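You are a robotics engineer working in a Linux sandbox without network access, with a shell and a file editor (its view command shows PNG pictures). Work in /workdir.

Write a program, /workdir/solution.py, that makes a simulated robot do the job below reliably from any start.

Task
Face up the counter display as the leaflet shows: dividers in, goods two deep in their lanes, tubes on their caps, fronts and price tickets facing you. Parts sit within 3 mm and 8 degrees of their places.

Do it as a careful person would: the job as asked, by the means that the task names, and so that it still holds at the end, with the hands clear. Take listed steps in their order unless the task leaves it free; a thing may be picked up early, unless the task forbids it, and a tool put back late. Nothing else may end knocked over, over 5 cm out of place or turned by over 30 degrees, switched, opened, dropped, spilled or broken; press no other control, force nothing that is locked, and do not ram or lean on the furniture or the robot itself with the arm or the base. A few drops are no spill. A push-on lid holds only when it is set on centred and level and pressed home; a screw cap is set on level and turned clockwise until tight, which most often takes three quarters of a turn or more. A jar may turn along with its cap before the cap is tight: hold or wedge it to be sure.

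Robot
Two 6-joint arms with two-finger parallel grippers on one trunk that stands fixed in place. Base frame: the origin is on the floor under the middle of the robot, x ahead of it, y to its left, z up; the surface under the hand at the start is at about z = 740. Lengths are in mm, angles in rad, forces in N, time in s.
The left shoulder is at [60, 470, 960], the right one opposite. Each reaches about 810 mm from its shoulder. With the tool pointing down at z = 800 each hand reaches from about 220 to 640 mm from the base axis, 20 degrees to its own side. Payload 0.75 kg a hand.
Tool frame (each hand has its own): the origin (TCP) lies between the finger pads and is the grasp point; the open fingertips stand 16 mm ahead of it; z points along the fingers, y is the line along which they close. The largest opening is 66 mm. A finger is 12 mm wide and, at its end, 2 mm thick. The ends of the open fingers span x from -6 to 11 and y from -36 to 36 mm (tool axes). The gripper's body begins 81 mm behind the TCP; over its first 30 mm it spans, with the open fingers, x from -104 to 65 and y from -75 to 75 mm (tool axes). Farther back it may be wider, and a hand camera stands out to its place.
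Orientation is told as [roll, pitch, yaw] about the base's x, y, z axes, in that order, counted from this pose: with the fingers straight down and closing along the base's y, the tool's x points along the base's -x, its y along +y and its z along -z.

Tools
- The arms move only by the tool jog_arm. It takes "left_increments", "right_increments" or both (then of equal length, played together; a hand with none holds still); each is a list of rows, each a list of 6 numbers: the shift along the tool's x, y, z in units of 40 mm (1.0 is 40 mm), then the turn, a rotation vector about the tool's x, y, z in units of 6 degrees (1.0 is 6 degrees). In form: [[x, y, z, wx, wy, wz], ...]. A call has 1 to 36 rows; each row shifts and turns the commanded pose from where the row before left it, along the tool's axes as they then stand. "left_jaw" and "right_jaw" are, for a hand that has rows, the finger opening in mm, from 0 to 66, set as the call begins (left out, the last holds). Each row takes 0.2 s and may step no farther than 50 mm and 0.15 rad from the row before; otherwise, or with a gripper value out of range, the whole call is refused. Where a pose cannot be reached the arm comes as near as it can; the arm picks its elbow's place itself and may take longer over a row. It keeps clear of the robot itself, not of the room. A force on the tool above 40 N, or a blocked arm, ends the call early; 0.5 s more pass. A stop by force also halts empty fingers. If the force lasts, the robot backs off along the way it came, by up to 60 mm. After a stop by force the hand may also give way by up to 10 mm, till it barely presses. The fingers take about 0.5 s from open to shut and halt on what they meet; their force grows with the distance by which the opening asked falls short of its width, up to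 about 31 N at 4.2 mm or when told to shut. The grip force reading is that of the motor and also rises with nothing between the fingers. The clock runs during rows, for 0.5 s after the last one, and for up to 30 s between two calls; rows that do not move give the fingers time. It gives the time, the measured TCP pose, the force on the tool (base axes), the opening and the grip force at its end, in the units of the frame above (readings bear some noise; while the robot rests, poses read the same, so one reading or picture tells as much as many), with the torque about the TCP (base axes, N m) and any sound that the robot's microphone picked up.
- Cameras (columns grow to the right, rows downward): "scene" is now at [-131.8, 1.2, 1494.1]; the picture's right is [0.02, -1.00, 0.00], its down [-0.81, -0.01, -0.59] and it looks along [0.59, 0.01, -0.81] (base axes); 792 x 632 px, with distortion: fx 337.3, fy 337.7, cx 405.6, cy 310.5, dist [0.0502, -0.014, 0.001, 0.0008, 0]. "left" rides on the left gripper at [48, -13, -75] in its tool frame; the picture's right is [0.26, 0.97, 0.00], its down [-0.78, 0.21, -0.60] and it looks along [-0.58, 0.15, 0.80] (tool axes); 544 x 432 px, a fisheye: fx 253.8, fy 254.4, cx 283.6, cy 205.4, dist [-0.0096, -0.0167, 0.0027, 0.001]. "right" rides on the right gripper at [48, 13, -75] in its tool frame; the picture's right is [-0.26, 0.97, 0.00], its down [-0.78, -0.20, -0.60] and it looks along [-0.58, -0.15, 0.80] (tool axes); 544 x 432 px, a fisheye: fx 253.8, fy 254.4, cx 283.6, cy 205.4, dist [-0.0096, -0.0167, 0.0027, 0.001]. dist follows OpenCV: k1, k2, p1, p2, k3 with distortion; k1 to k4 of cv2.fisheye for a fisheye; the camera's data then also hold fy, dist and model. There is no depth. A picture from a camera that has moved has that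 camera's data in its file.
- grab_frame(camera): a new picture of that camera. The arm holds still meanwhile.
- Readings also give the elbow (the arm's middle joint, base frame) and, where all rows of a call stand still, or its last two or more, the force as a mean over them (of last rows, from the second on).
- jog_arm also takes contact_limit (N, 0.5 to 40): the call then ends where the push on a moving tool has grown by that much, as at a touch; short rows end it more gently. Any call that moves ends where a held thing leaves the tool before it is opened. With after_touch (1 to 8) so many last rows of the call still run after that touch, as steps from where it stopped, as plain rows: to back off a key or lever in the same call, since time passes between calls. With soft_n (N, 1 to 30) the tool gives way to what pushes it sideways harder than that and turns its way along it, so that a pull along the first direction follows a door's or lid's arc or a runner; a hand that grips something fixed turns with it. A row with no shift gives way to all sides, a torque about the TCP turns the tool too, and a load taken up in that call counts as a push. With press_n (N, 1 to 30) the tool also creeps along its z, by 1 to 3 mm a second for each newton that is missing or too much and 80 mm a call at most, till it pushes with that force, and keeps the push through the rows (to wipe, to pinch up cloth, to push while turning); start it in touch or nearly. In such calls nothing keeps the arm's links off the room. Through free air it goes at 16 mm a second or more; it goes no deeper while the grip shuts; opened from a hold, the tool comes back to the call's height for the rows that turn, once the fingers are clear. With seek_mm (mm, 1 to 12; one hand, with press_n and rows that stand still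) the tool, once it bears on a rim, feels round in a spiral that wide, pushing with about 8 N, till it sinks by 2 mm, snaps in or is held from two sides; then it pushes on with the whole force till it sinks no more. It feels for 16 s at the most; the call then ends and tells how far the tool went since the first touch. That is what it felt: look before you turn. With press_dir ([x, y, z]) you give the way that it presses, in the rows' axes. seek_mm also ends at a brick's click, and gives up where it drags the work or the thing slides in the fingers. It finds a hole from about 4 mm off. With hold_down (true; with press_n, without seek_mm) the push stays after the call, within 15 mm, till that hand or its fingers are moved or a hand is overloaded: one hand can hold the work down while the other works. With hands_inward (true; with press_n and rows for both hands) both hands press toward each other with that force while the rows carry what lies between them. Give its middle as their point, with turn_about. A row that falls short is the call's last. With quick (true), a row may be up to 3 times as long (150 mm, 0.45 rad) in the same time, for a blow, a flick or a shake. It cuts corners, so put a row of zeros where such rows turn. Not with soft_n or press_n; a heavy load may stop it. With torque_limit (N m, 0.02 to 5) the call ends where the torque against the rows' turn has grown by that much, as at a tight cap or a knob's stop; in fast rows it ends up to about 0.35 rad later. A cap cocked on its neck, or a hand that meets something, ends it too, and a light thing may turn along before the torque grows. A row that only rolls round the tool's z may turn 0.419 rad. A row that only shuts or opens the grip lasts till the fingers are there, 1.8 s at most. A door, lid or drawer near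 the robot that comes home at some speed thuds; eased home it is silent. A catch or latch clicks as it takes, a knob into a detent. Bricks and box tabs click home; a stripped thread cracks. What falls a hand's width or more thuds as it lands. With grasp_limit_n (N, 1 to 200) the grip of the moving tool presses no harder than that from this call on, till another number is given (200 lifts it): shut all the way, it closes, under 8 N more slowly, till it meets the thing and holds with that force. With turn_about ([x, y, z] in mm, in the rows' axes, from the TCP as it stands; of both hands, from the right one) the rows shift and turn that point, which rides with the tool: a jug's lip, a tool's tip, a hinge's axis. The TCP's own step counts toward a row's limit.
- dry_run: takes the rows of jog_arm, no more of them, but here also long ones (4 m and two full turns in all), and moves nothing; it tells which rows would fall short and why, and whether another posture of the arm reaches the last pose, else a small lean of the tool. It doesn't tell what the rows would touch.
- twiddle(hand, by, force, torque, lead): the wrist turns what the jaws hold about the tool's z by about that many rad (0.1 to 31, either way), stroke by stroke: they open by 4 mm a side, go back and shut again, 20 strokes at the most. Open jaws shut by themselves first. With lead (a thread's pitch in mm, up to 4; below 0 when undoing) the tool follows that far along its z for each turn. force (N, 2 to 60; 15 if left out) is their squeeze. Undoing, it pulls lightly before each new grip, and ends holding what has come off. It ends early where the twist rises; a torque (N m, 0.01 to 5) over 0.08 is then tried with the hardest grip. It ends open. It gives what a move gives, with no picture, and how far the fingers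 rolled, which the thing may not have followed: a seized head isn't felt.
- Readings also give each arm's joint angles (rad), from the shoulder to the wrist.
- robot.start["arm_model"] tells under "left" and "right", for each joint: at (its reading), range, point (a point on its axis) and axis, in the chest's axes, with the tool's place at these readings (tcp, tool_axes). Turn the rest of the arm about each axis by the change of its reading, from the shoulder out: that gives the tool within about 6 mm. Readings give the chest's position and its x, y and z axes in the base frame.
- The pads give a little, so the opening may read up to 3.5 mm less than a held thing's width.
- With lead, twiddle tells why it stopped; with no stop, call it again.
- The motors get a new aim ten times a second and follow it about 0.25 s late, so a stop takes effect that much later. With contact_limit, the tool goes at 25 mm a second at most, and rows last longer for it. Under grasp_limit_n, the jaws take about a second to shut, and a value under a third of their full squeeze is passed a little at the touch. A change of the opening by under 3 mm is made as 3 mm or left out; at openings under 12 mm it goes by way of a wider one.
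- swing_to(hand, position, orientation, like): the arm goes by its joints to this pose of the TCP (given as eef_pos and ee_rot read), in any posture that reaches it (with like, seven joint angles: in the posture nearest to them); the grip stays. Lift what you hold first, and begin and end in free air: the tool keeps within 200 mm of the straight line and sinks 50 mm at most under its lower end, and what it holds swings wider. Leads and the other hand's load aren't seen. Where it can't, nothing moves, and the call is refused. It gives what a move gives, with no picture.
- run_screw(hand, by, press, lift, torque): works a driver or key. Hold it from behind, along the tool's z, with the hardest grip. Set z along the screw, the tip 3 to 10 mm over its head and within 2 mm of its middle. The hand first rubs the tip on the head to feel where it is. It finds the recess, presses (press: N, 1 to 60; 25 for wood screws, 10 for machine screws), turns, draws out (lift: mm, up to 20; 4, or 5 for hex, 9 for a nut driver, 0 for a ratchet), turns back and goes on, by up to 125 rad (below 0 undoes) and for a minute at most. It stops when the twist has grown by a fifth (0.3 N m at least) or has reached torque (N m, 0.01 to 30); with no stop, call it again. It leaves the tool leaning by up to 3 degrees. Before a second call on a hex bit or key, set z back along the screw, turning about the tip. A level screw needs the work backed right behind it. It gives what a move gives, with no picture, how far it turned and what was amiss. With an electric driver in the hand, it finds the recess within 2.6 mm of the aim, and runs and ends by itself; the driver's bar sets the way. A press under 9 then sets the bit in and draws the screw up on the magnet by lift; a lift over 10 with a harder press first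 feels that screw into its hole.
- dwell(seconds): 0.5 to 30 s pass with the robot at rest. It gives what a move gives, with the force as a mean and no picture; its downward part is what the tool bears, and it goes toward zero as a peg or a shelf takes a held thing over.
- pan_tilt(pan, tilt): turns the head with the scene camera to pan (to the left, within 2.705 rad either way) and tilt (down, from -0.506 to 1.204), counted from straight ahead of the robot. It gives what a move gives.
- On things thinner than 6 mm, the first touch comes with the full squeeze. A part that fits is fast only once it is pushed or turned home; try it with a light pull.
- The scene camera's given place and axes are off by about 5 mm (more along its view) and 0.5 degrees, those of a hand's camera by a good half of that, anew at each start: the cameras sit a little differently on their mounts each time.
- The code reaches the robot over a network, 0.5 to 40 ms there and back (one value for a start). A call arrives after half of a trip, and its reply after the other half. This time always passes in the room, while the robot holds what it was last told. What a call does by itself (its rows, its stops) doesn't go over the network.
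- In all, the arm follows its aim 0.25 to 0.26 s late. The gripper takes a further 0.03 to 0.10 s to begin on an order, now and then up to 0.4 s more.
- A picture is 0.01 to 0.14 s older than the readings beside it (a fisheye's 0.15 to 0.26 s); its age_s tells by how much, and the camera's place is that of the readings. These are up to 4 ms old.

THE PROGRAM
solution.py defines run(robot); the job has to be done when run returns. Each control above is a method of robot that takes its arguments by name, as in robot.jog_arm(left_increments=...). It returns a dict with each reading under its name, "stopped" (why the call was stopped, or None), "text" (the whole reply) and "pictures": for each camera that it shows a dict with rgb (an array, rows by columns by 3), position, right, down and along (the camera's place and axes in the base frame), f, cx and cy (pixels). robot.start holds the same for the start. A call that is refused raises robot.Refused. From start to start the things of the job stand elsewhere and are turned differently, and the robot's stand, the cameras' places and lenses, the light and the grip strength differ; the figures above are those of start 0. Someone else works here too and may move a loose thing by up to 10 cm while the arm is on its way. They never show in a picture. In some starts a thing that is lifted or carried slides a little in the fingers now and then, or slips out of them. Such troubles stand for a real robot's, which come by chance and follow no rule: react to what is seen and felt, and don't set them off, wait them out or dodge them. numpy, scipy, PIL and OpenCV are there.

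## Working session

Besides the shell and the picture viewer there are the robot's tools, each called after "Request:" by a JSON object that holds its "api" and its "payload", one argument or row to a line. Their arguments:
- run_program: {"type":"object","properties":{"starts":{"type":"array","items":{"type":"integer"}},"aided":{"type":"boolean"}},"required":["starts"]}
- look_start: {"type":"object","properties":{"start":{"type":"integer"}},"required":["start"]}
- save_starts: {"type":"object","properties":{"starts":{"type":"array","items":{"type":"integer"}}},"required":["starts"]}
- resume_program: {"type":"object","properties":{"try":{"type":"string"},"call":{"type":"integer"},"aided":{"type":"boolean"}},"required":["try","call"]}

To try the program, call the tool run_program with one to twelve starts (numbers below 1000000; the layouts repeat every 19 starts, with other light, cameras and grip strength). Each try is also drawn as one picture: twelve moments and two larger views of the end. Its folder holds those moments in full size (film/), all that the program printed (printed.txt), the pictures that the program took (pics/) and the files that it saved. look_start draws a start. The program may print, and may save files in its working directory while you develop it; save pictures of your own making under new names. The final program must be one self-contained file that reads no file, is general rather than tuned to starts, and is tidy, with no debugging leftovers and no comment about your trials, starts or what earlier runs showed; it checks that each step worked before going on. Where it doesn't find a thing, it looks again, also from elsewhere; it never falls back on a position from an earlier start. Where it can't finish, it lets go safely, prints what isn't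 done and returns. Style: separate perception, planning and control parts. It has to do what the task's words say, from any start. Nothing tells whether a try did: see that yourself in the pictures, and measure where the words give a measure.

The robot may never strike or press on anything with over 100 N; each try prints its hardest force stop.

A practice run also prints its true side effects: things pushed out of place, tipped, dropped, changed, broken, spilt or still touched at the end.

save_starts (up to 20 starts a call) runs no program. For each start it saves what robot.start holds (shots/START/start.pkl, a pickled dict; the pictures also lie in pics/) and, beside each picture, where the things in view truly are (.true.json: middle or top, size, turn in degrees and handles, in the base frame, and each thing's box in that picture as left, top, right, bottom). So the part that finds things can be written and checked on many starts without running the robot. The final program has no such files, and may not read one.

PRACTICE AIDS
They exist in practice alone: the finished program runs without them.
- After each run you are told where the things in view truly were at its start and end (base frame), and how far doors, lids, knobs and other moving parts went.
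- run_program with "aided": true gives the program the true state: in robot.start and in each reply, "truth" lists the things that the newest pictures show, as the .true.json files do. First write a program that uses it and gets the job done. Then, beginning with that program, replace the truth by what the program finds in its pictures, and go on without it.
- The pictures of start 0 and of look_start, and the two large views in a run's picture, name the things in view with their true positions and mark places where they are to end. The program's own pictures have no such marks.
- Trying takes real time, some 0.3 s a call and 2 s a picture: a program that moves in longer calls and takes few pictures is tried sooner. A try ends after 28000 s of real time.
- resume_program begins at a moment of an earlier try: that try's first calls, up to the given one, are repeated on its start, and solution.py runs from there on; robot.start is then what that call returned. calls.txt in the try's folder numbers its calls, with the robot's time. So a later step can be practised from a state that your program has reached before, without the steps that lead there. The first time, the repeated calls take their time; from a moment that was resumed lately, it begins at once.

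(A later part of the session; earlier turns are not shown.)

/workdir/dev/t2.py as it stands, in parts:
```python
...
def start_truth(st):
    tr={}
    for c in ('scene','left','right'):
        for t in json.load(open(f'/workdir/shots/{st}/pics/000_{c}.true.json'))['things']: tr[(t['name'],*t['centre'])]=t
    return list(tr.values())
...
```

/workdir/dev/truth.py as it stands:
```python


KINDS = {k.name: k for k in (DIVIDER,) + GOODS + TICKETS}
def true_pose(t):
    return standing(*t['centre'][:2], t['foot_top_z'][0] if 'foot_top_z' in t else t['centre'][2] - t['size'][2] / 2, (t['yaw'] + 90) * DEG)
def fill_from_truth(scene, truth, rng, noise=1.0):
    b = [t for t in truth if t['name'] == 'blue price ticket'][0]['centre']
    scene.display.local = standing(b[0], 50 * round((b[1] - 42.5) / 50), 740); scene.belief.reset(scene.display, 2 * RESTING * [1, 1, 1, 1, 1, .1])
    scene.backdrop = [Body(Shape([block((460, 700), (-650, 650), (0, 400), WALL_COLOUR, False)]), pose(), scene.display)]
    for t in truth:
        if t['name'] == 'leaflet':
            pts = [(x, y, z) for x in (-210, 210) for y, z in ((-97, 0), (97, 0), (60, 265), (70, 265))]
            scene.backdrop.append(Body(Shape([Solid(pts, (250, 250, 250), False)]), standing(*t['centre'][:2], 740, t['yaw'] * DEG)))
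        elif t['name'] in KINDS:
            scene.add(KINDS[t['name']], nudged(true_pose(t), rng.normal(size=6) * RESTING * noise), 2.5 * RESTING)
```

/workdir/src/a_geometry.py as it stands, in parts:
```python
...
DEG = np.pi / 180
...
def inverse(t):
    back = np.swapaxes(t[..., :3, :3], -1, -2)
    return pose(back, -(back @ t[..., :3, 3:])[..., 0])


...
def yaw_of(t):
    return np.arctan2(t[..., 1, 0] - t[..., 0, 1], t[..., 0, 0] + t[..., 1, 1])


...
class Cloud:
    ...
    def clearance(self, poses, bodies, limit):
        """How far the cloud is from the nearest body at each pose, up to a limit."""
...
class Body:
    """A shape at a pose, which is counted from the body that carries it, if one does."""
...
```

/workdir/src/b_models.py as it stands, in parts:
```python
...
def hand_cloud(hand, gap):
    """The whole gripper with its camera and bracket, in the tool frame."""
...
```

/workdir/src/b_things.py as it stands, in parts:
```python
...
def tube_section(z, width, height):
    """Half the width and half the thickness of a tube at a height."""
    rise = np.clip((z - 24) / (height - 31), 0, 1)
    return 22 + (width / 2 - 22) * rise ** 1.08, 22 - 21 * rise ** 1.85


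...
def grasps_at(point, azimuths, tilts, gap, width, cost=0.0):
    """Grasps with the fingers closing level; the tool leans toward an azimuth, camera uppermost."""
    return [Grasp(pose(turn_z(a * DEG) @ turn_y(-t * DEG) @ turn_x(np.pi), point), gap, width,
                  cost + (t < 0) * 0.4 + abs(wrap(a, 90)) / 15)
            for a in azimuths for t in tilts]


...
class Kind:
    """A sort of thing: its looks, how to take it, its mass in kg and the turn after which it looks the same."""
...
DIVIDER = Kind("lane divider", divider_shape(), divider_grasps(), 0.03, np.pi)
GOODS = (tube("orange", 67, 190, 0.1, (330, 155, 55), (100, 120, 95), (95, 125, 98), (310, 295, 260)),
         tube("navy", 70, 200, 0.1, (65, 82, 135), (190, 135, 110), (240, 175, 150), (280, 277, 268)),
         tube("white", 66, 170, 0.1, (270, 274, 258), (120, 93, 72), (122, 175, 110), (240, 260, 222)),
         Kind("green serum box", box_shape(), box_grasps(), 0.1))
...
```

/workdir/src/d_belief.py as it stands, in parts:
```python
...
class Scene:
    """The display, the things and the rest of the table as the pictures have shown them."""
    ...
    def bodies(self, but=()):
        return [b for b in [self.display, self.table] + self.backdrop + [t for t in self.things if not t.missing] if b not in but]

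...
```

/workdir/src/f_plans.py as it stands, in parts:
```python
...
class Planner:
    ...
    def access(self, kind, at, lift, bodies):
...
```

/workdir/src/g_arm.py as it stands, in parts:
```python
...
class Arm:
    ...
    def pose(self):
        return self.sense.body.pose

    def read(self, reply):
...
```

View /workdir/v/a.png

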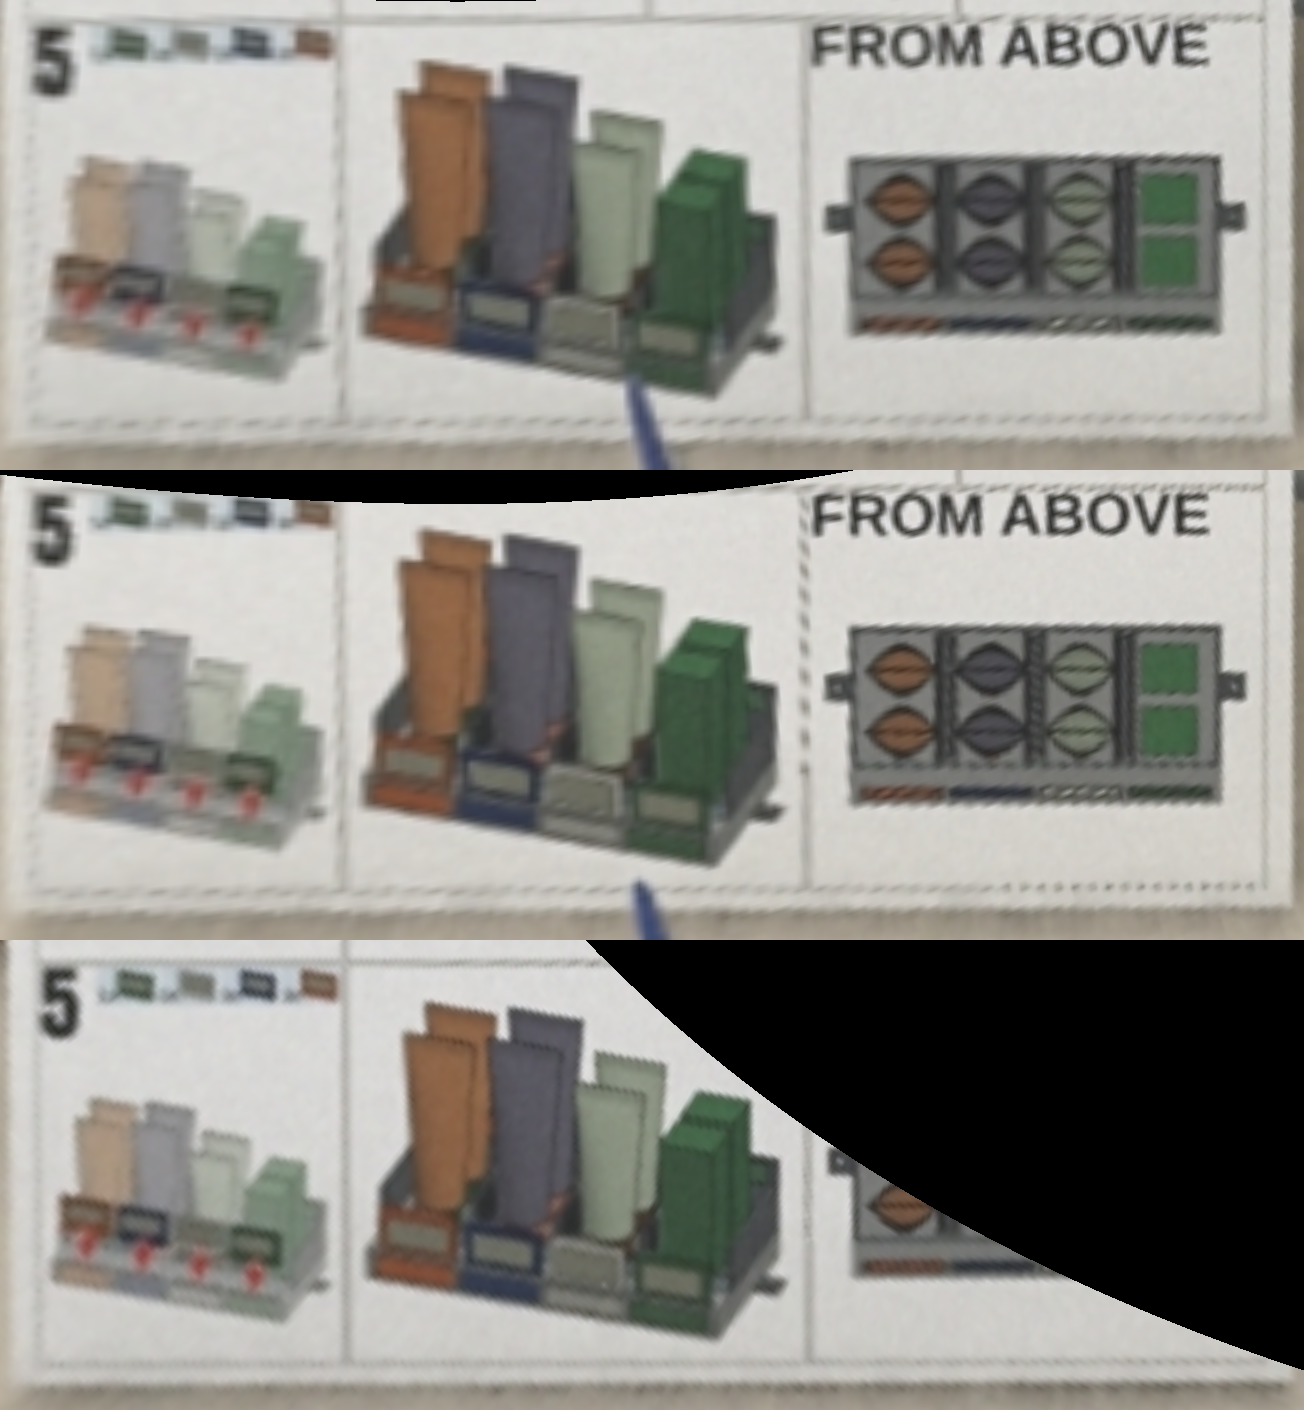

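```bash
cd /workdir/dev && cat > t4.py <<'E'
exec(open('t2.py').read().split("if __name__")[0])
import dataclasses
for st in range(19):
    rng=np.random.default_rng(0); sc=Scene(); fill_from_truth(sc,start_truth(st),rng,0); pl=Planner(sc,rng)
    B=[b for b in sc.bodies() if not isinstance(b,Thing)]
    for t in sc.things:
        if t.kind not in GOODS+(DIVIDER,): continue
        c=np.minimum(pl.access(t.kind,t.pose,30,B).costs,pl.access(t.kind,t.pose,112,B).costs)
        if c.min()<2: continue
        rel=inverse(sc.display.pose)@t.pose
        print(st,t.kind.name,np.round(t.pose[:2,3]),'rel',np.round(rel[:2,3]),round(yaw_of(t.pose)/DEG),'cost %.1f'%c.min())
        if 'tube' not in t.kind.name: continue
        w,h={'o':(67,190),'n':(70,200),'w':(66,170)}[t.kind.name[0]]
        for z in (110,125,h-6):
            wide,thick=tube_section(z,w,h); G=[g for a in range(0,360,10) for g in grasps_at((0,0,z),(a,),(45,52,60,68,76,84,92),66,2*np.hypot(wide*np.cos(a*DEG),thick*np.sin(a*DEG)))]
            G=[g for g in G if hand_cloud('left',66).clearance(g.pose[None],[Body(t.shape,pose())],5)[0]>2]
            for g in G: g.cost=0
            k=Kind('x',t.kind.shape,G,.1); c=np.minimum(*[pl.access(k,t.pose,l,B).costs.min((0,2)) for l in (30,112)]); az=np.array([round(np.arctan2(-g.pose[0,1],g.pose[1,1])/DEG)%180 for g in G])
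            print('     z',z,' '.join('(az %d: %.1f)'%(a,c[az==a].min()) for a in np.unique(az) if np.isfinite(c[az==a].min())))
E
OMP_NUM_THREADS=1 python3 t4.py
```

```text
1 orange tube [ 713. -161.] rel [ 305. -161.] -166 cost inf
     z 110 (az 0: 1.0) (az 20: 1.3) (az 30: 0.8) (az 40: 0.9) (az 170: 0.8)
     z 125 (az 0: 0.9) (az 20: 1.0) (az 30: 0.6) (az 40: 0.5) (az 160: 0.8) (az 170: 0.7)
     z 184 (az 30: 0.4) (az 40: 0.4) (az 50: 0.7) (az 150: 1.3)
4 white tube [625.   0.] rel [ 267. -100.] -127 cost inf
     z 110 (az 0: 3.8) (az 10: 3.8) (az 70: 3.6) (az 100: 2.3) (az 110: 1.8)
     z 125 (az 0: 1.2) (az 10: 0.7) (az 70: 1.6) (az 100: 1.3) (az 110: 0.7) (az 150: 1.1)
     z 164 (az 20: 1.1) (az 60: 2.3) (az 70: 1.1) (az 80: 1.9) (az 100: 0.8) (az 110: 0.5) (az 120: 1.0) (az 140: 0.9) (az 150: 0.8)
8 navy tube [ 677. -203.] rel [ 269. -153.] 114 cost inf
     z 110 (az 40: 1.1) (az 50: 0.5) (az 60: 0.5) (az 70: 0.7) (az 110: 2.4) (az 120: 3.0) (az 130: 3.4) (az 140: 4.0)
     z 125 (az 40: 0.5) (az 50: 0.4) (az 60: 0.4) (az 70: 0.5) (az 80: 1.2) (az 100: 0.9) (az 110: 0.5) (az 120: 0.4) (az 130: 0.3) (az 140: 0.5)
     z 194 (az 40: 0.4) (az 50: 0.3) (az 60: 0.3) (az 70: 0.4) (az 80: 0.8) (az 100: 0.7) (az 110: 0.3) (az 120: 0.3) (az 130: 0.3) (az 140: 0.4)
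8 navy tube [674.  74.] rel [266. 124.] -119 cost inf
     z 110 (az 60: 3.8) (az 70: 3.5)
     z 125 (az 60: 0.7) (az 70: 0.8) (az 100: 1.2) (az 110: 1.0) (az 120: 1.9)
     z 194 (az 50: 1.1) (az 60: 0.5) (az 70: 0.6) (az 100: 0.8) (az 110: 0.5) (az 120: 0.7)
15 white tube [638.  -2.] rel [ 280. -102.] 165 cost inf
     z 110 (az 70: 2.4) (az 170: 2.0)
     z 125 (az 0: 1.3) (az 40: 1.5) (az 70: 1.0) (az 80: 1.1) (az 170: 1.6)
     z 164 (az 30: 1.1) (az 40: 1.3) (az 70: 0.8) (az 80: 0.6) (az 130: 2.1) (az 140: 1.6)
```

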